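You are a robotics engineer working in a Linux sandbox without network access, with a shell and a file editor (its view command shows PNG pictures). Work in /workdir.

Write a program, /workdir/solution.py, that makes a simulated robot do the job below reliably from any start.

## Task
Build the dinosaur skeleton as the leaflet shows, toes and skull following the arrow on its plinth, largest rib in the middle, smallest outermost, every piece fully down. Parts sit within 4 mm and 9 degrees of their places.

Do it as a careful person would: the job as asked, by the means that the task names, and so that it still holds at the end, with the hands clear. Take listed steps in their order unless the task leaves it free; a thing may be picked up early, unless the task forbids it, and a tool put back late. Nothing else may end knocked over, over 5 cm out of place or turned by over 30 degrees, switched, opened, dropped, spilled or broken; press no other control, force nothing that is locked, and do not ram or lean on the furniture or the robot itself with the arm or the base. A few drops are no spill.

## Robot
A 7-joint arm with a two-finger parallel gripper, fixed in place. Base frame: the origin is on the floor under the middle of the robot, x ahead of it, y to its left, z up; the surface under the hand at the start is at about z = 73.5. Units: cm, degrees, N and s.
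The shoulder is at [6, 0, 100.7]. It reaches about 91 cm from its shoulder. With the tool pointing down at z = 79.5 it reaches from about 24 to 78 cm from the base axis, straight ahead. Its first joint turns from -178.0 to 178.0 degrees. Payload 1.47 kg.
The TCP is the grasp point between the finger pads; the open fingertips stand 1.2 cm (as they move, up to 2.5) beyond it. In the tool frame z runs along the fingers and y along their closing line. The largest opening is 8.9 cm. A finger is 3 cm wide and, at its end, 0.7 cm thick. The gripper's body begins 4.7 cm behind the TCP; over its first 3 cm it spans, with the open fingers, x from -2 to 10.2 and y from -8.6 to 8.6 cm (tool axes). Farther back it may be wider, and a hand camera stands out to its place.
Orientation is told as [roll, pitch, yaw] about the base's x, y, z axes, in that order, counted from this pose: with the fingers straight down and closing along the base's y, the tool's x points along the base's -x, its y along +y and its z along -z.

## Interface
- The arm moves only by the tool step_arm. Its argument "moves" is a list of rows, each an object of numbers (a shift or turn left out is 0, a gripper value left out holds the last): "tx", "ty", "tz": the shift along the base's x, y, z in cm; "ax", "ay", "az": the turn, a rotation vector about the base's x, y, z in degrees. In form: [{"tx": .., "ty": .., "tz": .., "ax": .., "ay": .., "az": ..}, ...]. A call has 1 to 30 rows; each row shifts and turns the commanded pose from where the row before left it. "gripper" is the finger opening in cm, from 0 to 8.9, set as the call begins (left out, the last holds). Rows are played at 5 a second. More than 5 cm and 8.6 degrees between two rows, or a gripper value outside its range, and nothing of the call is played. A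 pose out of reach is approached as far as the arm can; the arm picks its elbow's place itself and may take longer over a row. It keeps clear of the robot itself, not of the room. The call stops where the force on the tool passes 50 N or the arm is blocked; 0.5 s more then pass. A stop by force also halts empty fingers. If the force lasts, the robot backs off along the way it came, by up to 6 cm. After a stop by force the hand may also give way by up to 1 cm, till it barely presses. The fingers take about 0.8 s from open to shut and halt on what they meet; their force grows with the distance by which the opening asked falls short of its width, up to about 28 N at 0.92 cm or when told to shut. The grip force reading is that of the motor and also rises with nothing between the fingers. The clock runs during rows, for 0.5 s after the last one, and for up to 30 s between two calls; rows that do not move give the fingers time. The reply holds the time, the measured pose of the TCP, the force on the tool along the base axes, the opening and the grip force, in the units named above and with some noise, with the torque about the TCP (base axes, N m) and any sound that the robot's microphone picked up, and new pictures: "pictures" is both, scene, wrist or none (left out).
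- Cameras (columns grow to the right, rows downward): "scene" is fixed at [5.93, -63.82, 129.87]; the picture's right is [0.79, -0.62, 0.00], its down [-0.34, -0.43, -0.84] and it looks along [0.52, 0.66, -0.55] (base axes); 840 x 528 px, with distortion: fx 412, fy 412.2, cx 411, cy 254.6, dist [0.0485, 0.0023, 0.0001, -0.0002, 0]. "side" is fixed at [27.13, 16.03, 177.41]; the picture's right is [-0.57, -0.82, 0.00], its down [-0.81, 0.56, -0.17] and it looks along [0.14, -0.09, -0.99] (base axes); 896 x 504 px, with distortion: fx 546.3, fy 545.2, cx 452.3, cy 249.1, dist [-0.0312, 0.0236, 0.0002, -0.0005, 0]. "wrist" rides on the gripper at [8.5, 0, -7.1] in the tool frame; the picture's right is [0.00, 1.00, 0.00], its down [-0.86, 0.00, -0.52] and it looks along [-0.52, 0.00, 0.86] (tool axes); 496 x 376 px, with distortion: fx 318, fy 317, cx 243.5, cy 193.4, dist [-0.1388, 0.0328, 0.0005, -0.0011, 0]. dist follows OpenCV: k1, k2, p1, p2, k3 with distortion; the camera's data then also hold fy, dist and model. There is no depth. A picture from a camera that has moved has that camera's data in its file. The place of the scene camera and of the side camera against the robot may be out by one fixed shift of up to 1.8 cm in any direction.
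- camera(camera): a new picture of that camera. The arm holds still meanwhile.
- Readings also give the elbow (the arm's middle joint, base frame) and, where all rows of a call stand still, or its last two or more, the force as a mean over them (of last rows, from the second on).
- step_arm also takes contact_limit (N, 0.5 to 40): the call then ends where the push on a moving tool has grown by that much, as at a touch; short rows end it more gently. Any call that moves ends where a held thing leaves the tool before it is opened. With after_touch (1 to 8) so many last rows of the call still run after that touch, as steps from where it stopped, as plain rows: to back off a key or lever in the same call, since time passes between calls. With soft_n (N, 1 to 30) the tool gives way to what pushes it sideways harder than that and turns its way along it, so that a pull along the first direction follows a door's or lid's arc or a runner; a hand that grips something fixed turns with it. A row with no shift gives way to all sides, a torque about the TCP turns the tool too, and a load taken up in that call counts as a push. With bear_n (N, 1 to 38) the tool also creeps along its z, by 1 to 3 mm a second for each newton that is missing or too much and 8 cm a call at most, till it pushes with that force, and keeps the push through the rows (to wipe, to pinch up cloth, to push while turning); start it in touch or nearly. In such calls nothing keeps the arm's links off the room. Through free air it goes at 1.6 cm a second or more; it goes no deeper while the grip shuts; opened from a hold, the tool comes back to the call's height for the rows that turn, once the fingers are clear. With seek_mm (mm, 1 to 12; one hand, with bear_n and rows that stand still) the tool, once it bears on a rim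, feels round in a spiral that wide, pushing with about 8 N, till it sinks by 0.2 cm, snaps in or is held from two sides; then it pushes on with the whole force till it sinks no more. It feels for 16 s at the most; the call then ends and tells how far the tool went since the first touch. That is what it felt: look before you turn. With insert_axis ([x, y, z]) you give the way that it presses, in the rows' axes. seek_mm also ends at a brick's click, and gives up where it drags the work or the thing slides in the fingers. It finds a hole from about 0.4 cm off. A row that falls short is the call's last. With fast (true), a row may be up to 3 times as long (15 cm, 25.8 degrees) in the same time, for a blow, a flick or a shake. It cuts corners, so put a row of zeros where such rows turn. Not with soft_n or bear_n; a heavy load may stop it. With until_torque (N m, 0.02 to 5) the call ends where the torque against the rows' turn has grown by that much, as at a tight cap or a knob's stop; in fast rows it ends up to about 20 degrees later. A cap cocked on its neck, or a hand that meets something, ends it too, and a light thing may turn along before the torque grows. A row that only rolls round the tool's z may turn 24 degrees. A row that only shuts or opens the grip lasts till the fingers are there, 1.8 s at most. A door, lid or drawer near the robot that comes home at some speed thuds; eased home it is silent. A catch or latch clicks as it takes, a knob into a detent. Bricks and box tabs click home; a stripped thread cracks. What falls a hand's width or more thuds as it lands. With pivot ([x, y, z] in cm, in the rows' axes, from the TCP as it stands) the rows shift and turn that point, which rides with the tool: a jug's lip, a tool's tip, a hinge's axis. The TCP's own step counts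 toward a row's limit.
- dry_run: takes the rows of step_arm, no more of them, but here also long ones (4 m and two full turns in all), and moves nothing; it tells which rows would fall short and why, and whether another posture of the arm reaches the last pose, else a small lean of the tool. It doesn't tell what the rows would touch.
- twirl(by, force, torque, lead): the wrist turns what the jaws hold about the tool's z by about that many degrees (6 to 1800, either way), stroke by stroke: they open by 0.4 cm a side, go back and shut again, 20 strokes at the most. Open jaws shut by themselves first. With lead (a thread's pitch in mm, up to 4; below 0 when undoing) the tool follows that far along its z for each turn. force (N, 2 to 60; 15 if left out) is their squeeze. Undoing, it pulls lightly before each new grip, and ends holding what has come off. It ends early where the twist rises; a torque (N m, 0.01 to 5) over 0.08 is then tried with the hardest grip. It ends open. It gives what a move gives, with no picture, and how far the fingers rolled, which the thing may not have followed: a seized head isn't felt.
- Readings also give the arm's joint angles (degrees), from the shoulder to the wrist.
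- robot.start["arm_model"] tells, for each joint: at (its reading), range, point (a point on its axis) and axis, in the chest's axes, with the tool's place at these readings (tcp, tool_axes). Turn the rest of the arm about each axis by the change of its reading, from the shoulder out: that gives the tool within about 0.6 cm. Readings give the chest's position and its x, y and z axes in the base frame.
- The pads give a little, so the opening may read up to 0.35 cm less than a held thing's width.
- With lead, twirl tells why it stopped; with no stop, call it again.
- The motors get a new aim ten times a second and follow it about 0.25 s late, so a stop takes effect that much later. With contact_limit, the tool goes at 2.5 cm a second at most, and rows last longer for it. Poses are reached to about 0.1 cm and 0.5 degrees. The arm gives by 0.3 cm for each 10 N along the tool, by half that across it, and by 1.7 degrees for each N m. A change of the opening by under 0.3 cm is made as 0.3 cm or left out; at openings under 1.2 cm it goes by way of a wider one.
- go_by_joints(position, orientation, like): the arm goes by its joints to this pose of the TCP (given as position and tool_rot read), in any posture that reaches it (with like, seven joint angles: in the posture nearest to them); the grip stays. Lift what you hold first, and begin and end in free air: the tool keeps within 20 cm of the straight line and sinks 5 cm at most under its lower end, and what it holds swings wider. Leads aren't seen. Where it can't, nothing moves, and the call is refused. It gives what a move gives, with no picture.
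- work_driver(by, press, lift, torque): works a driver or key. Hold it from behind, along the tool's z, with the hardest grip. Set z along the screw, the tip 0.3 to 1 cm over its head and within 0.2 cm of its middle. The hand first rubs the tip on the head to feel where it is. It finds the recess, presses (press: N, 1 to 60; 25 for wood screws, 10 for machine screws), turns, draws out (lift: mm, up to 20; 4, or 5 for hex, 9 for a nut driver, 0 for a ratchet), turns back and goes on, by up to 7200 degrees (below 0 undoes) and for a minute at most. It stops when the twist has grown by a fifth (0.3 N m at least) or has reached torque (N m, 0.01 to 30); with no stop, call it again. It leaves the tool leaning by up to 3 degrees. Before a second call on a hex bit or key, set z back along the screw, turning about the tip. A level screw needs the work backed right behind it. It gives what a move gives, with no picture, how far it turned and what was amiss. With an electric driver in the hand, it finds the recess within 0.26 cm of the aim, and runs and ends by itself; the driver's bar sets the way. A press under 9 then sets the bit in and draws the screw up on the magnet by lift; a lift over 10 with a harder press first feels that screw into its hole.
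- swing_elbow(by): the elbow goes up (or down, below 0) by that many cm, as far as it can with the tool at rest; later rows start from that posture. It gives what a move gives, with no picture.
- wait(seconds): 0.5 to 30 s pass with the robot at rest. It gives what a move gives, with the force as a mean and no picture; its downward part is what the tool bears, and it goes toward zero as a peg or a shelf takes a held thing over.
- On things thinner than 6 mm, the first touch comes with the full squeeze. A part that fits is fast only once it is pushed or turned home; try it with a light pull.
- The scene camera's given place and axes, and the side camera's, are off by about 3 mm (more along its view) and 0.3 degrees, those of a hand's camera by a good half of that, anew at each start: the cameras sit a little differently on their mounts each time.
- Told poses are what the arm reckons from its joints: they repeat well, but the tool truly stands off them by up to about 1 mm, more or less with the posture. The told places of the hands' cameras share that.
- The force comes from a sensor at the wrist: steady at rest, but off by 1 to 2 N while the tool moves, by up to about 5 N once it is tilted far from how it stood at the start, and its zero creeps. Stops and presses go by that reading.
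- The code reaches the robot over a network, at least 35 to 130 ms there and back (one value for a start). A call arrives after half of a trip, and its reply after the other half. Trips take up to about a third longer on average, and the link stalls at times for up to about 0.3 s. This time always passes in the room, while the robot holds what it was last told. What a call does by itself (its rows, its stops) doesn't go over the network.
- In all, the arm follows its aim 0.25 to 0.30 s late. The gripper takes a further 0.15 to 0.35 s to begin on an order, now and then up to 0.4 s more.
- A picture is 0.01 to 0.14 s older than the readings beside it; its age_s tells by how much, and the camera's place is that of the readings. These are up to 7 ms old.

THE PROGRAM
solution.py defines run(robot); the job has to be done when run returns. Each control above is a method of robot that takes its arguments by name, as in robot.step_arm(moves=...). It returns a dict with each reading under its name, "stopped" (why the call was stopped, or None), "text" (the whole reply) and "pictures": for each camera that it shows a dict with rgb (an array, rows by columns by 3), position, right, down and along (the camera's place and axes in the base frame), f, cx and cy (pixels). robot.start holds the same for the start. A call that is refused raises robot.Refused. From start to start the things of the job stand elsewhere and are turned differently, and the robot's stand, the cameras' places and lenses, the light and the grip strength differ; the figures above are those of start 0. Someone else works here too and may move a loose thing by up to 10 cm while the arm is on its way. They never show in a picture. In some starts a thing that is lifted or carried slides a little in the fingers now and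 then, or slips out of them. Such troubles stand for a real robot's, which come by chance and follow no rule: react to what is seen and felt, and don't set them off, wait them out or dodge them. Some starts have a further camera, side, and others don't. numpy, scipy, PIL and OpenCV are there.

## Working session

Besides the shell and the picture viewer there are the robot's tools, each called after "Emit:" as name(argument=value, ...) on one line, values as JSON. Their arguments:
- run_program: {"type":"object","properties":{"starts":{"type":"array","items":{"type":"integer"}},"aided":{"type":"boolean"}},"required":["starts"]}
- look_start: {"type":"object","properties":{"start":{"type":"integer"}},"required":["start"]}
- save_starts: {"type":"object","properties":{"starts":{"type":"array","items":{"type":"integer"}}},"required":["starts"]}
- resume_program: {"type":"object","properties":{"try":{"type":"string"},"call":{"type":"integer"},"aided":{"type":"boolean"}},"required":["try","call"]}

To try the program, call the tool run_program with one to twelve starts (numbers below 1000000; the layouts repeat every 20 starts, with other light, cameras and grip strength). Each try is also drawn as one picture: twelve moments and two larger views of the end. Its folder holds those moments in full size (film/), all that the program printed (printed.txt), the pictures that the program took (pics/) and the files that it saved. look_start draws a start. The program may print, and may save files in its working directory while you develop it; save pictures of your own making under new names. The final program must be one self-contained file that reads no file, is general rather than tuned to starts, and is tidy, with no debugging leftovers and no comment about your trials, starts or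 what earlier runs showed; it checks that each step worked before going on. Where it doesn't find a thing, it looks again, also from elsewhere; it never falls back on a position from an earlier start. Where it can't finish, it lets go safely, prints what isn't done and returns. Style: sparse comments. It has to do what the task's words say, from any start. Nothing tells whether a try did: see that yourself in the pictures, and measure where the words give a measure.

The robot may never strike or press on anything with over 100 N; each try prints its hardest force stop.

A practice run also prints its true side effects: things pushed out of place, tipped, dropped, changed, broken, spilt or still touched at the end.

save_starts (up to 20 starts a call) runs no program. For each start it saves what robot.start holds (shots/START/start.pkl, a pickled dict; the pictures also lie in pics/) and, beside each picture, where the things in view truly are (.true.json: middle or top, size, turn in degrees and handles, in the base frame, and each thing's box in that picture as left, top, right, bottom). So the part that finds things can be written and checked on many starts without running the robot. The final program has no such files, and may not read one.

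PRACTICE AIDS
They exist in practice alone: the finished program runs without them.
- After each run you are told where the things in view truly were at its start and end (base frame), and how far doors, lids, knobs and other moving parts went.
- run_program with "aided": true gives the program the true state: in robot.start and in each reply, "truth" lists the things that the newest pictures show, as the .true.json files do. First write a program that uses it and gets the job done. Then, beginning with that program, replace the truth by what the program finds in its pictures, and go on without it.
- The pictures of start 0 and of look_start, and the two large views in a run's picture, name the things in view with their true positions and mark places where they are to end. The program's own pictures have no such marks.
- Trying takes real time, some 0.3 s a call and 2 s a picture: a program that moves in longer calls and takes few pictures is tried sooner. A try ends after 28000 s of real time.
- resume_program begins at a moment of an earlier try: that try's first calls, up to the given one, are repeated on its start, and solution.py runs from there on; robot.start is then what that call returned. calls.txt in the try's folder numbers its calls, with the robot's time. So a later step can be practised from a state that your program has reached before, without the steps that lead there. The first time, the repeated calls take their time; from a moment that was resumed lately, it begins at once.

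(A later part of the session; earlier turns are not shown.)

```bash
cd /workdir && cat src/c_vision.py
```

```text
# ---------------------------------------------------------------- pictures

def sample(image, pixels, outside=0, blend=cv2.INTER_LINEAR):
    grid = np.float32(pixels).reshape(len(pixels), -1, 2)
    return cv2.remap(image, grid, None, blend, borderValue=outside).reshape(pixels.shape[:-1])


def fixed_point(polygon):
    return np.round(np.clip(polygon, -2e4, 2e4) * 8).astype(np.int32)


def fill(image, polygon, value):
    cv2.fillPoly(image, [fixed_point(polygon)], value, shift=3)


def clipped(polygon, depth):
    """The part of a polygon where depth is positive."""
    kept = []
    for p, q, a, b in zip(np.roll(polygon, 1, 0), polygon, np.roll(depth, 1), depth):
        if (a > 0) != (b > 0):
            kept.append(p + (q - p) * a / (a - b))
        if b > 0:
            kept.append(q)
    return np.array(kept)


class View:
    """An undistorted wrist picture; mount is the shared correction of the camera's place."""
    PAD = 20

    def __init__(self, picture, hand, opening, mount):
        axes = Rotation.from_matrix(np.transpose([picture[k] for k in ('right', 'down', 'along')]))
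        self.told = pose(*picture['position'])
        self.told[:3, :3] = axes.as_matrix()
        self.hand, self.opening, self.mount = hand, opening, mount
        self.focal = np.array([picture['f'], picture.get('fy', picture['f'])])
        self.centre = np.array([picture['cx'], picture['cy']]) + self.PAD
        lens, ideal = (np.array([[self.focal[0], 0, c[0]], [0, self.focal[1], c[1]], [0, 0, 1]])
                       for c in (self.centre - self.PAD, self.centre))
        raw = np.float32(picture['rgb'])
        height, width = raw.shape[:2]
        u, v = cv2.initUndistortRectifyMap(lens, np.array(picture.get('dist', [0] * 5), float), None, ideal,
                                           (width + 2 * self.PAD, height + 2 * self.PAD), cv2.CV_32FC1)
        self.rgb = cv2.remap(cv2.GaussianBlur(raw, (0, 0), 0.6), u, v, cv2.INTER_LINEAR, borderMode=cv2.BORDER_REPLICATE)
        red, green, blue = cv2.split(np.log(self.rgb + 4))
        self.warmth, self.greenness, self.light = red - blue, green - red, (red + green + blue) / 3
        self.blocked = np.uint8((u < 1) | (v < 1) | (u > width - 2) | (v > height - 2))
        for box in finger_boxes(opening) + [[-0.2], [0.2]]:
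            corners = self.project(apply(hand, np.stack(np.meshgrid(*box.T), -1).reshape(-1, 3)))
            fill(self.blocked, cv2.convexHull(np.float32(corners)), 1)

    @property
    def camera(self):
        return self.told @ self.mount

    def project(self, points, camera=None):
        camera = self.camera if camera is None else camera
        local = (points - camera[:3, 3]) @ camera[:3, :3]
        return local[..., :2] / np.maximum(local[..., 2:], 0.3) * self.focal + self.centre

    def rays(self, pixels):
        return unit(np.c_[(pixels - self.centre) / self.focal, np.ones(len(pixels))] @ self.camera[:3, :3].T)

    def colours(self, table):
        """The colour that each pixel has, judged against the table's."""
        w, g, light = (cv2.GaussianBlur(channel, (0, 0), 0.8) - level
                       for channel, level in zip((self.warmth, self.greenness, self.light), table))
        return np.uint8(np.select(
            [self.blocked > 0, (light < -2) | (abs(w) > 0.8), (g > 0.17) & (w > -0.27), (w > 0.13) & (g < 0.05),
             (abs(w + 0.47) < 0.15) & (g > 0.1), (w > -0.085) & (g < 0.05), (w > -0.32) & (light > -0.2)],
            [HIDDEN, OTHER, GREEN, WOOD, MAT, TABLE, PAPER], OTHER))

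    def faces(self, prism, T):
        camera, rings = self.camera, apply(T, prism.rings)
        walls = np.concatenate([rings, np.roll(rings, 1, 1)[::-1]]).swapaxes(0, 1)
        for polygon in [*rings, *walls]:
            depth = (polygon - camera[:3, 3]) @ camera[:3, 2] - 1
            if depth.max() > 0:
                yield self.project(polygon if depth.min() > 0 else clipped(polygon, depth), camera)

    def draw(self, solids):
        """The colour that each pixel should have."""
        image = np.zeros(self.blocked.shape, np.uint8)
        for prism, T in sorted((s for s in solids if s[0].colour != OTHER), key=lambda s: s[0].colour):
            for polygon in self.faces(prism, T):
                fill(image, polygon, prism.colour)
        image[self.blocked > 0] = HIDDEN
        return image

    def match(self, prism, T, drawing, reach):
        """Points of the prism's visible outline, their normals in the picture, and the edges found there."""
        points, along, first, second = prism.edges
        sight = apply(inv(T), self.camera[:3, 3]) - points
        keep = ((sight * first).sum(1) > 0) != ((sight * second).sum(1) > 0)
        points, along, outward = points[keep], along[keep], (first + second)[keep]
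        pixels = self.project(apply(T, points))
        normals = unit(self.project(apply(T, points + 0.01 * along)) - pixels)[:, ::-1] * [1, -1]
        normals *= np.sign(((self.project(apply(T, points + 0.01 * outward)) - pixels) * normals).sum(1))[:, None]
        around = sample(drawing, pixels[:, None] + normals[:, None] * [[-2], [2], [4]], HIDDEN, cv2.INTER_NEAREST)
        keep = (around[:, 0] == prism.colour) & (around[:, 1:].max(1) < prism.colour)
        if not keep.any():
            return np.zeros((0, 8))
        points, pixels, normals = points[keep], pixels[keep], normals[keep]
        shift, weight = self.edges(pixels, normals, prism.colour, reach)
        return np.c_[apply(T, points), normals, pixels + normals * shift[:, None], weight]

    def edges(self, pixels, normals, colour, reach):
        """How far along each normal that colour ends, and how plainly."""
        steps = np.arange(-reach - 3.5, reach + 3.6, 0.5)
        track = pixels[:, None] + normals[:, None] * steps[:, None]
        hue = sample({GREEN: self.greenness, PAPER: self.light}.get(colour, self.warmth), track)
        hue *= -1 if colour == MAT else 1
        fall = (hue[:, :-6] + hue[:, 1:-5] - hue[:, 5:-1] - hue[:, 6:]) / 2
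        covered = sample(self.blocked, track, 1, cv2.INTER_NEAREST)
        fall[(fall < 0) | (covered[:, :-6] + covered[:, 6:] > 0)] = 0
        steps = steps[3:-3]
        peaks = (fall >= np.maximum(np.roll(fall, 1, 1), np.roll(fall, -1, 1))) & (abs(steps) <= reach)
        merit = np.minimum(fall, 0.3 + 0.2 * fall) * peaks / (1 + (steps / reach) ** 2)
        # Blur carries a bright side's hue into a dark one; weighting by brightness undoes that.
        light = sample(self.light, track)
        mass = (fall * np.exp(light[:, 1:-5] + light[:, 5:-1] - 8)) ** 3 + 1e-12
        mass *= np.clip(3 - abs(steps - steps[merit.argmax(1), None]), 0, 1)
        return mass @ steps / mass.sum(1), np.clip((merit.max(1) - 0.06) / 0.12, 0, 1)


def table_colour(views):
    """Warmth, greenness and light of the table: the hue that has the mats' and the plinth's hues beside it."""
    pixels = np.concatenate([np.dstack([v.warmth, v.greenness, v.light])[v.blocked == 0][::5] for v in views])
    bins = np.arange(-1.2, 1.2, 0.02)
    counts = np.histogram2d(pixels[:, 0], pixels[:, 1], (bins, bins))[0]
    wide = cv2.GaussianBlur(counts, (0, 0), 2)
    support = counts * (np.roll(wide, (22, -9), (0, 1)) + 1) * (np.roll(wide, (4, -16), (0, 1)) + 1)
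    hue = bins[list(np.unravel_index(support.argmax(), support.shape))] + 0.01
    return np.median(pixels[(abs(pixels[:, :2] - hue) < (0.08, 0.04)).all(1)], axis=0)


class Plan:
    """The table as seen from straight above, in 1 cm cells round the robot."""
    HALF = 110

    def __init__(self, views, table, height):
        span = np.arange(-self.HALF, self.HALF + 1.0)
        self.points = np.stack(np.meshgrid(span, span, [height]), -1)[:, :, 0]
        self.colours = np.full(self.points.shape[:2], HIDDEN, np.uint8)
        nearest = np.full(self.colours.shape, np.inf)
        for view in views:
            seen = sample(view.colours(table), view.project(self.points), HIDDEN, cv2.INTER_NEAREST)
            away = norm(self.points - view.camera[:3, 3], axis=2)
            better = (seen != HIDDEN) & (away < nearest)
            self.colours[better], nearest[better] = seen[better], away[better]

    def places(self, colour, length, width, count=3):
        """Likely poses of a rectangle of that colour on the table, each both ways round."""
        own = np.float32(self.colours == colour) + np.float32(0.6) * (self.colours == WOOD) - (self.colours == TABLE)
        x, y = np.meshgrid(*[np.arange(-30, 31)] * 2)
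        yaws, scores = np.arange(0, 180, 3), []
        for yaw in np.radians(yaws):
            out = np.maximum(abs(x * np.cos(yaw) + y * np.sin(yaw)) - length / 2,
                             abs(y * np.cos(yaw) - x * np.sin(yaw)) - width / 2)
            scores.append(cv2.filter2D(own, -1, np.clip(-2 * out, -1, 1) * (out < 2) / (length * width)))
        scores, found = np.array(scores), []
        while len(found) < 2 * count and scores.max() > 0.45:
            k, row, column = np.unravel_index(scores.argmax(), scores.shape)
            found += [pose(*self.points[row, column], yaws[k] + flip) for flip in (0, 180)]
            scores[:, norm(self.points - self.points[row, column], axis=2) < 15] = 0
        return found


def fit(views, thing, things, slack, reaches=(12, 6, 3, 3), mount_slack=(0, 0), riders=()):
    """Moves thing, with its riders, onto the edges seen. slack is how far it may shift along and turn
    about its own axes. Returns the share of the outline that was found, for its worst colour."""
    start, mount = thing.pose, views[0].mount.copy()
    scale = np.r_[slack, np.repeat(mount_slack, 3)]
    basis = np.diag(scale)[scale > 0]
    x = np.zeros(len(basis))

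    def poses(x):
        return np.array([start, mount]) @ nudged(np.eye(4), (x @ basis).reshape(2, 6))

    def misses(x, matches):
        T, M = poses(x)
        return np.concatenate([((view.project(apply(T, m[:, :3]), view.told @ M) - m[:, 5:7]) * m[:, 3:5]).sum(1)
                               for view, m in zip(views, matches)])

    for reach in reaches:
        scene = [solid for other in things if other.known for solid in other.placed_solids()]
        moving = [solid for other in (thing, *riders) for solid in other.placed_solids()]
        matches, colours = [], []
        for view in views:
            drawing = view.draw(scene)
            found = [view.match(prism, T, drawing, reach) for prism, T in moving]
            colours += [prism.colour for (prism, _), m in zip(moving, found) for _ in m]
            matches.append(np.concatenate(found))
            matches[-1][:, :3] = apply(inv(thing.pose), matches[-1][:, :3])
        strength, colours = np.concatenate(matches)[:, 7], np.array(colours)
        if len(strength) < 6:
            return 0.0
        # A mat's dark, rounded rim is good for finding it but not for placing it finely.
        trust = np.where((colours == MAT) & (reach < 10), 0.02, 1)
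        for _ in range(5):
            miss = misses(x, matches)
            J = np.array([misses(x + 1e-3 * e, matches) - miss for e in np.eye(len(x))]) / 1e-3
            weight = trust * strength / (1 + (4 * miss / reach) ** 2) ** 2
            x -= np.linalg.solve(J * weight @ J.T + np.eye(len(x)), J * weight @ miss + x)
        T, views[0].mount[:] = poses(x)
        thing.put(T, thing.base)
    good = (strength > 0.2) & (abs(misses(x, matches)) < np.where(colours == MAT, 3, 1.5))
    return min([good.mean()] + [good[colours == c].mean() for c in set(colours) if (colours == c).sum() > 25])
```

```bash
cd /workdir && cat src/d_arm.py src/d_grips.py
```

```text
# ---------------------------------------------------------------- the arm

TIP = 2.5


class Arm:
    """Moves the hand frame: origin between the shut fingertips, z up the fingers, y across them."""

    def __init__(self, robot):
        self.robot, self.state = robot, robot.start
        model = robot.start['arm_model']
        chest = np.eye(4)
        chest[:3, :3] = np.transpose(robot.start['chest axes'])
        chest[:3, 3] = robot.start['chest position']
        self.pivots = apply(chest, model['point'])
        self.axes = unit(np.array(model['axis']) @ chest[:3, :3].T)
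        self.zero, self.limits = np.array(model['at']), np.array(model['range'], float)
        self.home = self.hand
        self.shoulder, self.holding = self.pivots[1], False
        bends = np.outer(np.arange(*self.limits[3]), np.eye(7)[3])
        self.limits[3, 0] = bends[norm(self.forward(bends)[1][:, 5] - self.shoulder, axis=1).argmax(), 3]

    @property
    def hand(self):
        roll, pitch, yaw = self.state['tool_rot']
        return pose(*self.state['position'], yaw, pitch, roll) @ pose(z=-TIP)

    pose, known = hand, True

    @property
    def opening(self):
        return self.state['grip_width']

    @property
    def joints(self):
        return np.array(self.state['joint angles'])

    def bearing(self, point):
        return np.degrees(np.arctan2(point[..., 1] - self.shoulder[1], point[..., 0] - self.shoulder[0]))

    def forward(self, joints):
        T = np.tile(np.eye(4), (len(joints), 1, 1))
        pivots, axes = [], []
        for pivot, axis, angle in zip(self.pivots, self.axes, (joints - self.zero).T):
            pivots.append(T[:, :3, :3] @ pivot + T[:, :3, 3])
            axes.append(T[:, :3, :3] @ axis)
            link = np.tile(np.eye(4), (len(joints), 1, 1))
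            link[:, :3, :3] = Rotation.from_rotvec(np.outer(angle, axis), degrees=True).as_matrix()
            link[:, :3, 3] = pivot - link[:, :3, :3] @ pivot
            T = T @ link
        return T @ self.home, np.stack(pivots, 1), np.stack(axes, 1)

    def postures(self, hands):
        """Elbow-up joint angles for these hand poses, and how strained each is (inf: out of reach)."""
        hands = np.reshape(hands, (-1, 4, 4))
        q = np.tile([0.0, 10, 0, 100, 0, 70, 0], (len(hands), 1))
        q[:, 0] = self.bearing(hands[:, :3, 3] + 25 * hands[:, :3, 2])
        q[:, 6] = 180 + q[:, 0] - yaw_of(hands)
        for _ in range(14):
            T, pivots, axes = self.forward(q)
            turn = Rotation.from_matrix(hands[:, :3, :3] @ np.swapaxes(T[:, :3, :3], 1, 2)).as_rotvec()
            miss = np.c_[hands[:, :3, 3] - T[:, :3, 3], 30 * turn]
            J = np.concatenate([np.cross(axes, T[:, None, :3, 3] - pivots), 30 * axes], 2)
            J[:, 2] = 0
            step = np.degrees(np.linalg.solve(J @ np.swapaxes(J, 1, 2) + 3 * np.eye(7), J @ miss[..., None]))[..., 0]
            q += step / np.maximum(1, abs(step).max(1, keepdims=True) / 25)
        q[:, 6] = wrap(q[:, 6])
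        room = np.minimum(q - self.limits[:, 0], self.limits[:, 1] - q)
        strain = (np.maximum(0, 1 - room / [30, 30, 30, 25, 90, 35, 90]) ** 2).sum(1)
        return q, np.where((norm(miss, axis=1) < 0.5) & (room.min(1) > 4), strain, np.inf)

    def strain(self, hands):
        return self.postures(hands)[1]

    def eased(self, hands, most):
        """The poses, leaning towards the robot by up to that much where the arm would be stretched."""
        hands = np.array(hands).reshape(-1, 4, 4)
        for _ in range(int(most / 1.5)):
            far = self.postures(hands)[0][:, 3] < self.limits[3, 0] + 22
            if not far.any():
                break
            axis = unit(np.cross(hands[far, :3, 3] - self.shoulder, [0, 0, 1]))
            hands[far] = nudged(hands[far], np.c_[0 * axis, 1.5 * axis])
        return hands

    def between(self, start, goal):
        """Poses along a straight line, turning the way round that the last joint allows."""
        first, last = self.postures([start, goal])[0]
        rough = last[0] - first[0] - last[6] + first[6]
        yaws = yaw_of(start) + np.array([0, rough + wrap(yaw_of(goal) - yaw_of(start) - rough)])
        ends = np.array([step_between(pose(yaw=yaw), T) for yaw, T in zip(yaws, (start, goal))])
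        change = ends[1] - ends[0]
        count = 2 + int(max(norm(change[:3]) / 2.5, np.hypot(norm(change[3:]), yaws[1] - yaws[0]) / 7.5))
        return np.array([nudged(pose(yaw=yaw), step)
                         for yaw, step in zip(np.linspace(*yaws, count), np.linspace(*ends, count))])

    def note(self, reply):
        self.state = reply
        if self.holding and ('left the tool' in (reply['stopped'] or '') or self.opening < 0.15):
            self.holding = False
            raise Trouble('it slipped out of the fingers')
        return reply['stopped']

    def follow(self, hands, stride=4.5, turn=8.0, **options):
        """Goes straight from pose to pose; returns why it stopped early, if it did."""
        rows, at = [], self.hand
        for goal in hands:
            for T in line(at, goal, stride, turn):
                step = step_between(at @ pose(z=TIP), T @ pose(z=TIP))
                rows.append(dict(zip(('tx', 'ty', 'tz', 'ax', 'ay', 'az'), step.tolist())))
                at = T
        for first in range(0, len(rows), 30):
            if stopped := self.note(self.robot.step_arm(moves=rows[first:first + 30], **options)):
                return stopped
        return None

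    def feel(self, shift, force=3):
        """Moves slowly by shift, or till it keeps meeting something; returns how far it is short."""
        end, way, short = self.hand[:3, 3] + shift, unit(np.array(shift, float)), norm(shift)
        while short > 0.1:
            before = short
            if not self.follow([pose(*way * short) @ self.hand], stride=0.2, contact_limit=force):
                break
            short = (end - self.hand[:3, 3]) @ way
            if before - short < 0.15:
                return max(short, 0.01)
        return 0.0

    def rest(self, rows, **options):
        self.note(self.robot.step_arm(moves=[{'tx': 0.0}] * rows, **options))

    def grip(self, opening):
        if abs(opening - self.opening) > 0.25:
            self.rest(5, gripper=float(opening))

    def settle(self, goal, point, tolerance=0.06):
        """Brings a point that rides with the hand to where it is with the hand at goal."""
        for _ in range(4):
            miss = (apply(goal, point) - apply(self.hand, point))[0]
            askew = apart(self.hand, goal)[1] > 0.6
            if norm(miss * [1, 1, 0.5]) < tolerance and not askew:
                return
            self.follow([goal if askew else pose(*miss) @ self.hand])

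    def swing(self, hand):
        tcp = hand @ pose(z=TIP)
        self.note(self.robot.go_by_joints(
            position=tcp[:3, 3].tolist(), like=self.postures(hand)[0][0].tolist(),
            orientation=Rotation.from_matrix(tcp[:3, :3]).as_euler('xyz', degrees=True).tolist()))


# ---------------------------------------------------------------- ways of holding a piece

Grip = namedtuple('Grip', 'pose width fault by_faces')
PLAY = 0.7
PAD = np.stack(np.meshgrid(np.arange(-1.55, 1.6, 0.1), [0], np.arange(0.05, 4, 0.1)), -1).reshape(-1, 3)


def face_grips(piece):
    """Hand poses on the piece with a finger on each face, and what speaks against each."""
    shape = piece.shape
    found = [(piece.hold @ pose(z=abs(pitch) / 35, pitch=pitch), abs(pitch) / 30) for pitch in (0, -12, 12)]
    for pitch in range(0, 360, 15):
        frame = pose(*shape.middle, pitch=pitch)
        x, _, z = apply(inv(frame), shape.rim).T
        for side in np.arange(-12, 12.1, 1.5):
            under = z[abs(x - side) < 1.3]
            for depth in (1.0, 1.8, 3.0) if len(under) else ():
                T = frame @ pose(side, 0, under.max() - depth)
                area = (shape.distance(apply(T, PAD)) < 0).sum() / 100
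                if area > 0.8:
                    found.append((T, 0.8 + 1 / area + abs(side) / 10))
    return [Grip(T @ pose(yaw=flip), 2 * shape.half, fault, True) for T, fault in found for flip in (0, 180)]


def edge_grips(piece):
    """The same with the fingers on its rim, which is all that a piece lying flat offers."""
    shape, grips = piece.shape, []
    corners = shape.rings.mean(0)
    rim = np.concatenate([np.linspace(a, b, 2 + int(norm(b - a) / 0.05)) for a, b in zip(corners, np.roll(corners, 1, 0))])
    for tilt in (0, -22, 22, -45, 45, 58):
        tip = (pose(z=max(0.38 - shape.half, -0.1), pitch=tilt) @ pose(-1.42 * np.sign(tilt), 0, -0.3))
        pad = apply(tip, PAD)
        reach = pad[pad[:, 2] < shape.half - 0.05, 0]
        for frame in (pose(*shape.middle, pitch=turn, roll=side) for turn in range(0, 360, 15) for side in (-90, 90)):
            x, y, _ = apply(inv(frame), rim).T
            for at in np.arange(x.min() - reach.max() + 0.8, x.max() - reach.min() - 0.7, 0.4):
                beyond = np.maximum(x - at - reach.max(), at + reach.min() - x)
                pinched = beyond < 0
                sides = np.array([y[pinched].min(), y[pinched].max()])
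                slope = abs(sides - [y[beyond < 0.3].min(), y[beyond < 0.3].max()]).max() / 0.3
                first, second = (x[pinched & (abs(y - side) < 0.04)] for side in sides)
                width = round(sides[1] - sides[0], 1)
                skew = max(first.min() - second.max(), second.min() - first.max(), 0) / max(width, 0.1)
                if 0.5 < width < 7 and slope < 0.45 and skew < 0.25:
                    lever = np.hypot(first.mean(), sides.mean())
                    brink = max(0, x.min() - at - reach.min(), at + reach.max() - x.max()) / np.ptp(reach)
                    fault = 1 + 2 * slope + 4 * skew + lever / 12 + brink / 2 + (tilt / 90) ** 2 + 0.3 / width
                    T = frame @ pose(at, sides.mean()) @ tip @ pose(z=-finger_rise(width))
                    grips.append(Grip(T, width, fault, False))
    return grips


def rests(shape):
    """The poses in which the shape can lie or stand on a level surface at the origin."""
    turns, middle = [pose(roll=-90), pose(roll=90)], shape.middle[::2]
    hull = cv2.convexHull(np.float32(shape.outline))[:, 0]
    for a, b in zip(hull, np.roll(hull, -1, 0)):
        along = unit(b - a)
        foot, height = (middle - a) @ along, (middle - a) @ [-along[1], along[0]]
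        if min(foot, norm(b - a) - foot) > 0.08 * height:
            turns.append(pose(pitch=np.degrees(np.arctan2(along[1], along[0]))))
    poses = [turn @ pose(*-shape.middle) for turn in turns]
    return np.array([raised(T, -apply(T, shape.rings)[..., 2].min()) for T in poses])


class Handling:
    """A piece's grips and rests, and which grips can be used in which rest."""

    def __init__(self, piece):
        self.rests, self.grips, suits = rests(piece.shape), [], []
        for grip in face_grips(piece) + edge_grips(piece):
            balls = hand_balls(grip.width + PLAY)
            centres = apply(grip.pose, balls[:, :3])
            if (piece.shape.distance(centres) - balls[:, 3]).min() > 0.15:
                self.grips.append(grip)
                suits.append(((apply(self.rests, centres)[..., 2] - balls[:, 3]).min(1) > 0.05)
                             & (lean_of(self.rests @ grip.pose) < 53))
        self.suits = np.array(suits)
        self.poses, self.widths, self.faults, self.by_faces = map(np.array, zip(*self.grips))

    def balls(self, chosen):
        return np.array([hand_balls(width + PLAY) for width in self.widths[chosen]])

    def costs(self, direct):
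        """What is still to do after each grip and from each rest, given the cost of seating it straight away."""
        after = direct
        for _ in range(4):
            resting = 1.5 + np.where(self.suits, (self.faults + after)[:, None], np.inf).min(0)
            after = np.minimum(direct, np.where(self.suits, resting, np.inf).min(1))
        return after, resting

    def distrust(self, grip):
        near = norm(self.poses[:, :3, 3] - grip.pose[:3, 3], axis=1) < 1
        self.faults[near & (abs(self.poses[:, :3, 1] @ grip.pose[:3, 1]) > 0.98)] += 0.3
```

```bash
cd /workdir && cat src/e_cell.py src/f_plan.py
```

```text
# ---------------------------------------------------------------- the workplace

CAMERA, SIGHT = np.array([-8.5, 0, 9.6]), unit(np.array([0.34, 0, -1]))
UP = np.array([0.0, 0, 1])
WIDE = 8.9


class Cell:
    """Knows where things are, looks at them, and moves the hand among them."""

    def __init__(self, robot):
        self.arm = Arm(robot)
        self.plinth, self.racks, self.leaflet, self.pieces = make_kit()
        self.stands = [self.plinth, *self.racks]
        self.things = [*self.stands, self.leaflet, *self.pieces]
        self.mount, self.table, self.table_hue, self.plan = np.eye(4), 73.5, None, None
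        self.random = np.random.default_rng(0)

    @property
    def held(self):
        return next((piece for piece in self.pieces if piece.base is self.arm), None)

    def solids(self, *but):
        return [solid for thing in self.things if thing.known and thing not in but and thing.base is not self.arm
                for solid in thing.placed_solids()]

    def room(self, points, reach, *but):
        """How far each point is from the nearest thing; exact up to reach."""
        room = points[..., 2] - self.table
        low = room < 28 + reach
        points, least, reach = points[low], room[low], np.broadcast_to(reach, low.shape)[low]
        for prism, T in self.solids(*but):
            corners, near = apply(T, prism.rings.reshape(-1, 3)), np.arange(len(points))
            for axis in (2, 1, 0):
                along = points[near, axis]
                near = near[np.maximum(corners[:, axis].min() - along, along - corners[:, axis].max()) < reach[near]]
            least[near] = np.minimum(least[near], prism.distance(apply(inv(T), points[near])))
        room[low] = least
        return room

    def gaps(self, poses, balls, *but):
        """The least room, up to 3 cm, round these balls at each of the poses."""
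        points = apply(np.reshape(poses, (-1, 4, 4)), balls[..., :3])
        return (self.room(points, balls[..., 3] + 3, *but) - balls[..., 3]).min(1, initial=3)

    def effort(self, hands):
        """The arm's strain at each pose; inf where it is out of reach or the forearm would meet something."""
        joints, strain = self.arm.postures(hands)
        pivots = self.arm.forward(joints)[1]
        forearm = np.linspace(pivots[:, 3], pivots[:, 5], 7, axis=1)
        return np.where(self.room(forearm, 9).min(1) < 8, np.inf, strain)

    def lifted(self, hands):
        """The poses, raised till hand and load are clear of everything, with room for the load to slide."""
        hands, balls = np.array(hands), hand_balls(round(self.arm.opening, 1))
        if self.held:
            balls = np.r_[balls, self.held.balls(self.held.local) + [0, 0, 0, 1]]
        tight = np.ones(len(hands), bool)
        while tight.any():
            tight[tight] = self.gaps(hands[tight], balls) < 1.5
            hands[tight, 2, 3] += 0.7
        return hands

    def route(self, start, goal):
        """A way that rises just enough to pass over everything."""
        hands = self.lifted(self.arm.between(start, goal))
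        z = np.pad(hands[:, 2, 3], 1, 'edge')
        z = np.max([z[:-2], z[1:-1], z[2:]], 0)
        hands[:, 2, 3] = np.minimum(np.maximum.accumulate(z), np.maximum.accumulate(z[::-1])[::-1])
        return self.arm.eased([*hands, goal], 9)

    def travel(self, goal, lead=()):
        """Takes the hand, by way of the poses in lead, to a pose in free air."""
        arm = self.arm
        start = lead[-1] if lead else arm.hand
        distance, turn = apart(start, goal)
        if not self.held and (distance > 25 or turn > 100 or abs(arm.joints[2]) > 25):
            ends = arm.eased([raised(T, max(0, self.table + 28 - T[2, 3])) for T in (start, goal)], 30)
            if np.isfinite(arm.strain(ends)).all():
                arm.follow([*lead, *self.route(start, ends[0])])
                arm.swing(ends[1])
                start, lead = arm.hand, ()
        way = self.route(start, goal)
        stopped = arm.follow([*lead, *way])
        distance, turn = apart(arm.hand, way[-1])
        dbg('travel', p6(goal), arm.joints, distance, stopped or '') if stopped or distance > .5 else 0
        if stopped or distance > 1 or turn > 3:
            raise Trouble(f'the arm fell short: {stopped or "out of reach"}')

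    def look(self):
        self.arm.rest(1, pictures='wrist')
        return View(self.arm.state['pictures']['wrist'], self.arm.hand, self.arm.opening, self.mount)

    def look_round(self, points, distance, count, *but):
        """Pictures of these points from well apart, with as little as may be in the way."""
        points = np.reshape(points, (-1, 3))
        centre, spin = points.mean(0), self.random.uniform(0, 45)
        leans = [(0, 0)] + [(lean, towards + spin) for lean in (20, 36) for towards in range(0, 360, 45)]
        choices = [(*lean, yaw + spin, back) for lean in leans for yaw in range(0, 360, 45) for back in (0, 6)]
        hands = np.array([pose(*centre, towards, lean) @ pose(yaw=yaw - towards) @ pose(*-CAMERA - (distance + back) * SIGHT)
                          for lean, towards, yaw, back in choices])
        eyes = apply(hands, CAMERA)
        sights = unit(eyes[:, 0] - centre)
        rays = points[:, None] + unit(eyes - points)[:, :, None] * np.arange(1, 14, 0.5)[:, None]
        cost = self.effort(hands) + np.array(choices) @ [0.006, 0, 0, 0.05]
        cost += 1.5 * (self.room(rays, 0.1, *but).min(2) < 0.05).mean(1)
        cost[(self.lifted(hands)[:, 2, 3] > hands[:, 2, 3]) | (sights[:, 2] < 0.55)] = np.inf
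        chosen, views = [], []
        while len(chosen) < count and np.isfinite(cost.min()):
            chosen.append(cost.argmin())
            cost += 2 * np.maximum(0, 1 - norm(sights - sights[chosen[-1]], axis=1) / 0.9) ** 2
            cost += 0.5 * np.maximum(0, 1 - abs(wrap(yaw_of(hands) - yaw_of(hands[chosen[-1]]))) / 80)
        rolls = self.arm.postures(hands)[0][chosen, 6]
        for k in np.argsort(rolls * np.sign(rolls.sum() - len(rolls) * self.arm.joints[6])):
            try:
                self.travel(hands[chosen[k]])
            except Trouble:
                continue
            views.append(self.look())
        if not views:
            raise Trouble('there is nowhere to look from')
        return views

    def overview(self, bearings, radius=46, pitch=25):
        arm, views = self.arm, []
        arm.follow(self.route(arm.hand, raised(arm.hand, max(0, self.table + 32 - arm.hand[2, 3]))))
        if not self.held:
            arm.grip(WIDE)
        for bearing in bearings:
            arm.swing(pose(*arm.shoulder[:2], self.table, bearing) @ pose(radius, 0, 38, 180, pitch))
            views.append(self.look())
        return views

    def spot(self, stand, views):
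        """Searches these pictures all over for the plinth or a rack."""
        slab, before = stand.solids[0][0], stand.local
        riders, tried = [piece for piece in self.pieces if piece.base is stand], [(0.6, before)]
        for T in Plan(views, self.table_hue, self.table).places(slab.colour, np.ptp(slab.outline[:, 0]), 2 * slab.half):
            if before is None or apart(before, T)[1] < 90:
                stand.put(T)
                score = fit(views, stand, [stand, *riders], [2, 2, 1, 0, 0, 5], (20, 10, 5, 3),
                            riders=() if stand is self.plinth else riders)
                tried.append((score, stand.pose))
        stand.put(max(tried, key=lambda t: t[0])[1])
        dbg('spot', stand.name, np.array([t[0] for t in tried]), p6(stand.pose) if stand.known else None)
        return stand.local is not before

    def survey(self):
        """Finds the plinth, the racks, the leaflet and the free table."""
        views = []
        for bearings, radius in (((-45, 0, 45, 90), 46), ((68, 22, -22, -68), 54), ((-100, -35, 10, 55, 115), 38)):
            views += self.overview(bearings, radius)
            self.table_hue = table_colour(views)
            if all(self.spot(stand, views) for stand in self.stands):
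                break
        else:
            raise Trouble('the plinth or a rack is not to be seen')
        self.table = np.median([stand.pose[2, 3] for stand in self.stands])
        views += self.overview([yaw_of(self.outward)], 56, 45)
        self.plan = Plan(views, self.table_hue, self.table)
        for T in self.plan.places(PAPER, 8, 42, 20):
            seen = inv(self.outward) @ T
            if 8 < seen[0, 3] < 42 and abs(seen[1, 3]) < 30 and abs(yaw_of(seen)) < 40:
                self.leaflet.put(T)
                dbg('leaflet', p6(seen))
                break
        return views

    @property
    def outward(self):
        """A frame midway between the racks, with x pointing away from the robot's edge of the table."""
        first, second = (rack.pose[:3, 3] for rack in self.racks)
        across = np.cross(first - second, UP)
        across *= np.sign(across @ (first + second - 2 * self.arm.shoulder))
        return pose(*(first + second) / 2, np.degrees(np.arctan2(across[1], across[0])))

    def calibrate(self):
        """Works out how the camera sits on the hand from pictures all round the plinth."""
        for _ in range(3):
            views = self.look_round(apply(self.plinth.pose, [0, 0, 2]), 21, 7)
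            score = len(views) > 3 and fit(views, self.plinth, self.things, [1, 1, 1, 0, 0, 5], (16, 8, 4, 3), (0.2, 0.2))
            dbg('calibrate', len(views), score, p6(self.mount), p6(self.plinth.pose))
            if score > 0.85:
                self.table = self.plinth.pose[2, 3]
                for rack in self.racks:
                    rack.local[2, 3] = self.table
                return
            self.mount[:] = np.eye(4)
            self.survey()
        raise Trouble('the pictures of the plinth do not agree')

    def track(self, stand, views):
        """Brings the plinth's or a rack's pose up to date; tells whether it was about where expected."""
        before = stand.pose
        riders = [piece for piece in self.pieces if piece.base is stand and stand is not self.plinth]
        score = fit(views, stand, self.things, [1, 1, 0.03, 0, 0, 3], riders=riders)
        dbg('  track', stand.name, score, p6(inv(before) @ stand.pose)[:4])
        distance, turn = apart(before, stand.pose)
        if score > 0.5 and distance + turn / 5 < 1:
            return True
        stand.put(before)
        if not self.spot(stand, self.look_round(before[:3, 3] + 2 * UP, 38, 2, *self.things)):
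            self.survey()
        return False

    def locate(self, piece, views, guess):
        """The best pose and score for the piece in these pictures: at the guess, at its seat or near by."""
        for stand in self.stands:
            if norm(stand.pose[:2, 3] - guess[:2, 3]) < 25:
                before = stand.pose
                if fit(views, stand, self.things, [1, 1, 0.03, 0, 0, 3]) < 0.6:
                    stand.put(before)
                    self.spot(stand, views)
        clues = [Clues(view, self.solids(piece), self.table_hue) for view in views]
        centre = np.r_[apply(guess, piece.shape.middle)[0, :2], self.table]
        found = [search(clues, piece.shape, centre, self.random) for _ in range(2)]
        found.append(evolve(clues, piece.shape, [guess] * 20, np.geomspace(0.15, 0.02, 20), self.random))
        scores = [score + min(0, self.gaps(T, piece.balls(pose()), piece)[0] + 0.6) / 5 for T, score in found]
        dbg('  locate', np.array(scores), p6(found[np.argmax(scores)][0]))
        return found[np.argmax(scores)][0], max(scores)

    def find(self, piece):
        """Looks for a piece where it was last, then round about, and measures how it lies."""
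        start = apply(piece.last_seen, piece.shape.middle)[0]
        ring = [start + apply(pose(yaw=yaw), [15, 0, 0])[0] for yaw in range(0, 360, 60)]
        for point in [start, *(p for p in ring if apply(inv(self.outward), p)[0, 0] > -20)]:
            point = np.r_[point[:2], self.table + 3]
            self.travel(self.lifted([raised(self.arm.hand, 5)])[0])
            self.arm.grip(WIDE)
            guess = pose(*(point - start) * [1, 1, 0]) @ piece.last_seen
            T, score = self.locate(piece, self.look_round(point, 30, 4, *self.things), guess)
            if score > 0.42:
                marks = apply(T, piece.shape.rim[::len(piece.shape.rim) // 8])
                T, score = self.locate(piece, self.look_round(marks, 15 + np.ptp(piece.shape.rim[:, 0]) / 2, 4), T)
                if score > 0.5:
                    piece.put(self.levelled(piece, T))
                    return
        raise Trouble('it is nowhere to be seen')

    def levelled(self, piece, T):
        """T, made to rest truly on the table, a mat or the plinth if it nearly does."""
        middle = apply(T, piece.shape.middle)[0]
        for rest in rests(piece.shape):
            for height in self.table + np.array([0, 0.8, 2]):
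                level = pose(*middle[:2], height, yaw_of(T @ inv(rest))) @ rest
                if norm(apply(T, piece.shape.rim) - apply(level, piece.shape.rim), axis=1).max() < 0.28:
                    return level
        return T


# ---------------------------------------------------------------- planning a move

class Planner(Cell):
    """Chooses how to take a piece, and where to put it down if it cannot go straight to its seat."""

    def __init__(self, robot):
        super().__init__(robot)
        self.handlings = {}

    def handling(self, piece):
        if piece.name not in self.handlings:
            self.handlings[piece.name] = Handling(piece)
        return self.handlings[piece.name]

    def seating(self, piece):
        """For each way round and each grip, the cost of seating the piece so held, and the last joint's angle."""
        ways = self.handling(piece)
        usable = np.flatnonzero(ways.by_faces & (lean_of(ways.poses) < 32))
        cost, roll = np.full((len(piece.turns), len(ways.grips)), np.inf), np.zeros((len(piece.turns), len(ways.grips)))
        for k, turn in enumerate(piece.turns):
            hands = raised(piece.seat.pose @ turn @ ways.poses[usable], 0.6)
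            clear = self.gaps(hands, ways.balls(usable), piece) > 0
            cost[k, usable] = np.where(clear, self.effort(hands) + lean_of(hands) / 60, np.inf)
            roll[k, usable] = self.arm.postures(hands)[0][:, 6]
        return cost, roll

    def way_out(self, hand, balls, *but):
        """The direction of the clearest straight way from this pose to free air, and what speaks against it."""
        ways = [UP, hand[:3, 2]] + [unit(pose(yaw=yaw_of(hand) + yaw)[:3, 0] + 0.2 * UP) for yaw in range(0, 360, 45)]
        shifts = [[way * min(s, 10) + UP * max(0, s - 10) for s in np.arange(0.8, 20, 0.6)] for way in ways]
        hands = np.tile(hand, (len(ways), len(shifts[0]), 1, 1))
        hands[..., :3, 3] += shifts
        if self.gaps(hands[0], balls, *but).min() > 0.1:
            return UP, 0.0
        room = self.gaps(hands, balls, *but).reshape(len(ways), -1)
        cost = np.maximum(0, 0.1 - room).sum(1) * 2 + np.minimum(np.arange(len(ways)), 2) / 4
        return ways[cost.argmin()], cost.min()

    def lift_way(self, piece, hand, width):
        if lean_of(piece.pose) < 12 and (piece.base is not None or piece.within(3, 20)):
            return UP, 0.0
        return self.way_out(hand, np.r_[hand_balls(width), piece.balls(inv(hand) @ piece.pose)], piece, *self.racks)

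    def choose(self, piece):
        """A grip, and either the way round to seat the piece or a pose on the table to put it in."""
        ways = self.handling(piece)
        seating, rolls = self.seating(piece)
        after = ways.costs(seating.min(0))[0]
        hands = piece.pose @ ways.poses
        some = np.flatnonzero((lean_of(hands) < 66) & np.isfinite(after))
        some = some[np.argsort((ways.faults + after)[some])][:None if piece.base is None else 12]
        room = self.gaps(hands[some], ways.balls(some), piece) if len(some) else np.zeros(0)
        some, room = some[room > -0.08], room[room > -0.08]
        if not len(some):
            raise Trouble('there is no room for the fingers')
        hands = self.arm.eased(hands[some], 3)
        cost = (ways.faults + after)[some] + self.effort(hands) + (lean_of(hands) / 70) ** 4 + 4 * np.maximum(0, 0.07 - room)
        best = (np.inf, None)
        for k in np.argsort(cost)[:40]:
            if cost[k] < best[0]:
                width = ways.widths[some[k]]
                total = cost[k] + self.way_out(hands[k], hand_balls(width + PLAY))[1] + self.lift_way(piece, hands[k], width)[1]
                best = min(best, (total, k))
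        if best[1] is None:
            raise Trouble('it is out of reach')
        index = some[best[1]]
        grip = ways.grips[index]
        dbg('  choose', len(some), best[0], 'after', after[index], 'grip', p6(grip.pose), grip.width, grip.fault, 'lean', lean_of(hands[best[1]]))
        if seating[:, index].min() > after[index]:
            return grip, None, self.parking(piece, grip)
        roll = self.arm.postures(hands[best[1]])[0][0, 6]
        return grip, piece.turns[np.argmin(seating[:, index] + abs(rolls[:, index] - roll) / 400)], None

    def parking(self, piece, grip):
        """A rest on the free table that can be reached with this grip and left with a better one."""
        ways = self.handling(piece)
        after, resting = ways.costs(self.seating(piece)[0].min(0))
        index = next(k for k, other in enumerate(ways.grips) if other is grip)
        rest = np.where(ways.suits[index], resting, np.inf).argmin()
        onward = np.where(ways.suits[:, rest], ways.faults + after, np.inf)

        points = self.plan.points
        x, y, _ = np.moveaxis(apply(inv(self.outward), points), -1, 0)
        free = (self.plan.colours == TABLE) & (x > -14) & (x < 35) & (abs(y) < 60) & (self.room(points + UP, 1, piece) > 0.6)
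        space = cv2.distanceTransform(np.uint8(free), cv2.DIST_L2, 5)
        places = np.array([pose(*point[:2], self.table, yaw) for point in points[::3, ::3][space[::3, ::3] > 3.5]
                           for yaw in range(0, 360, 30)]).reshape(-1, 4, 4) @ ways.rests[rest]
        spare = sample(space, apply(places, piece.shape.rim)[..., :2] + Plan.HALF).min(1)
        cost = np.where(spare > 1.5, 3 / np.clip(spare, 1, 9), np.inf) + norm(places[:, :3, 3] - piece.middle, axis=1) / 100
        cost += self.effort(places @ grip.pose) + abs(wrap(yaw_of(places @ grip.pose) - yaw_of(piece.pose @ grip.pose))) / 600
        order = np.argsort(cost)[:300]
        places, cost = places[order], cost[order]

        def hindrance(k):
            hands, balls = places @ ways.poses[k], hand_balls(ways.widths[k] + 1.5)
            room = np.min([self.gaps(raised(hands, height), balls, piece) for height in (1.2, 6)], 0)
            return np.where(room > 1.1, self.effort(hands), np.inf)

        cost += hindrance(index) + np.min([onward[k] + np.minimum(hindrance(k), 5) for k in np.argsort(onward)[:4]], 0)
        cost[self.gaps(raised(places, 2.2), piece.balls(pose()), piece) < 2] = np.inf
        if np.isinf(cost.min(initial=np.inf)):
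            raise Trouble('there is no free place on the table')
        dbg('  parking', rest, p6(ways.rests[rest])[3:], p6(places[cost.argmin()]), cost.min() - onward.min())
        return places[cost.argmin()]
```

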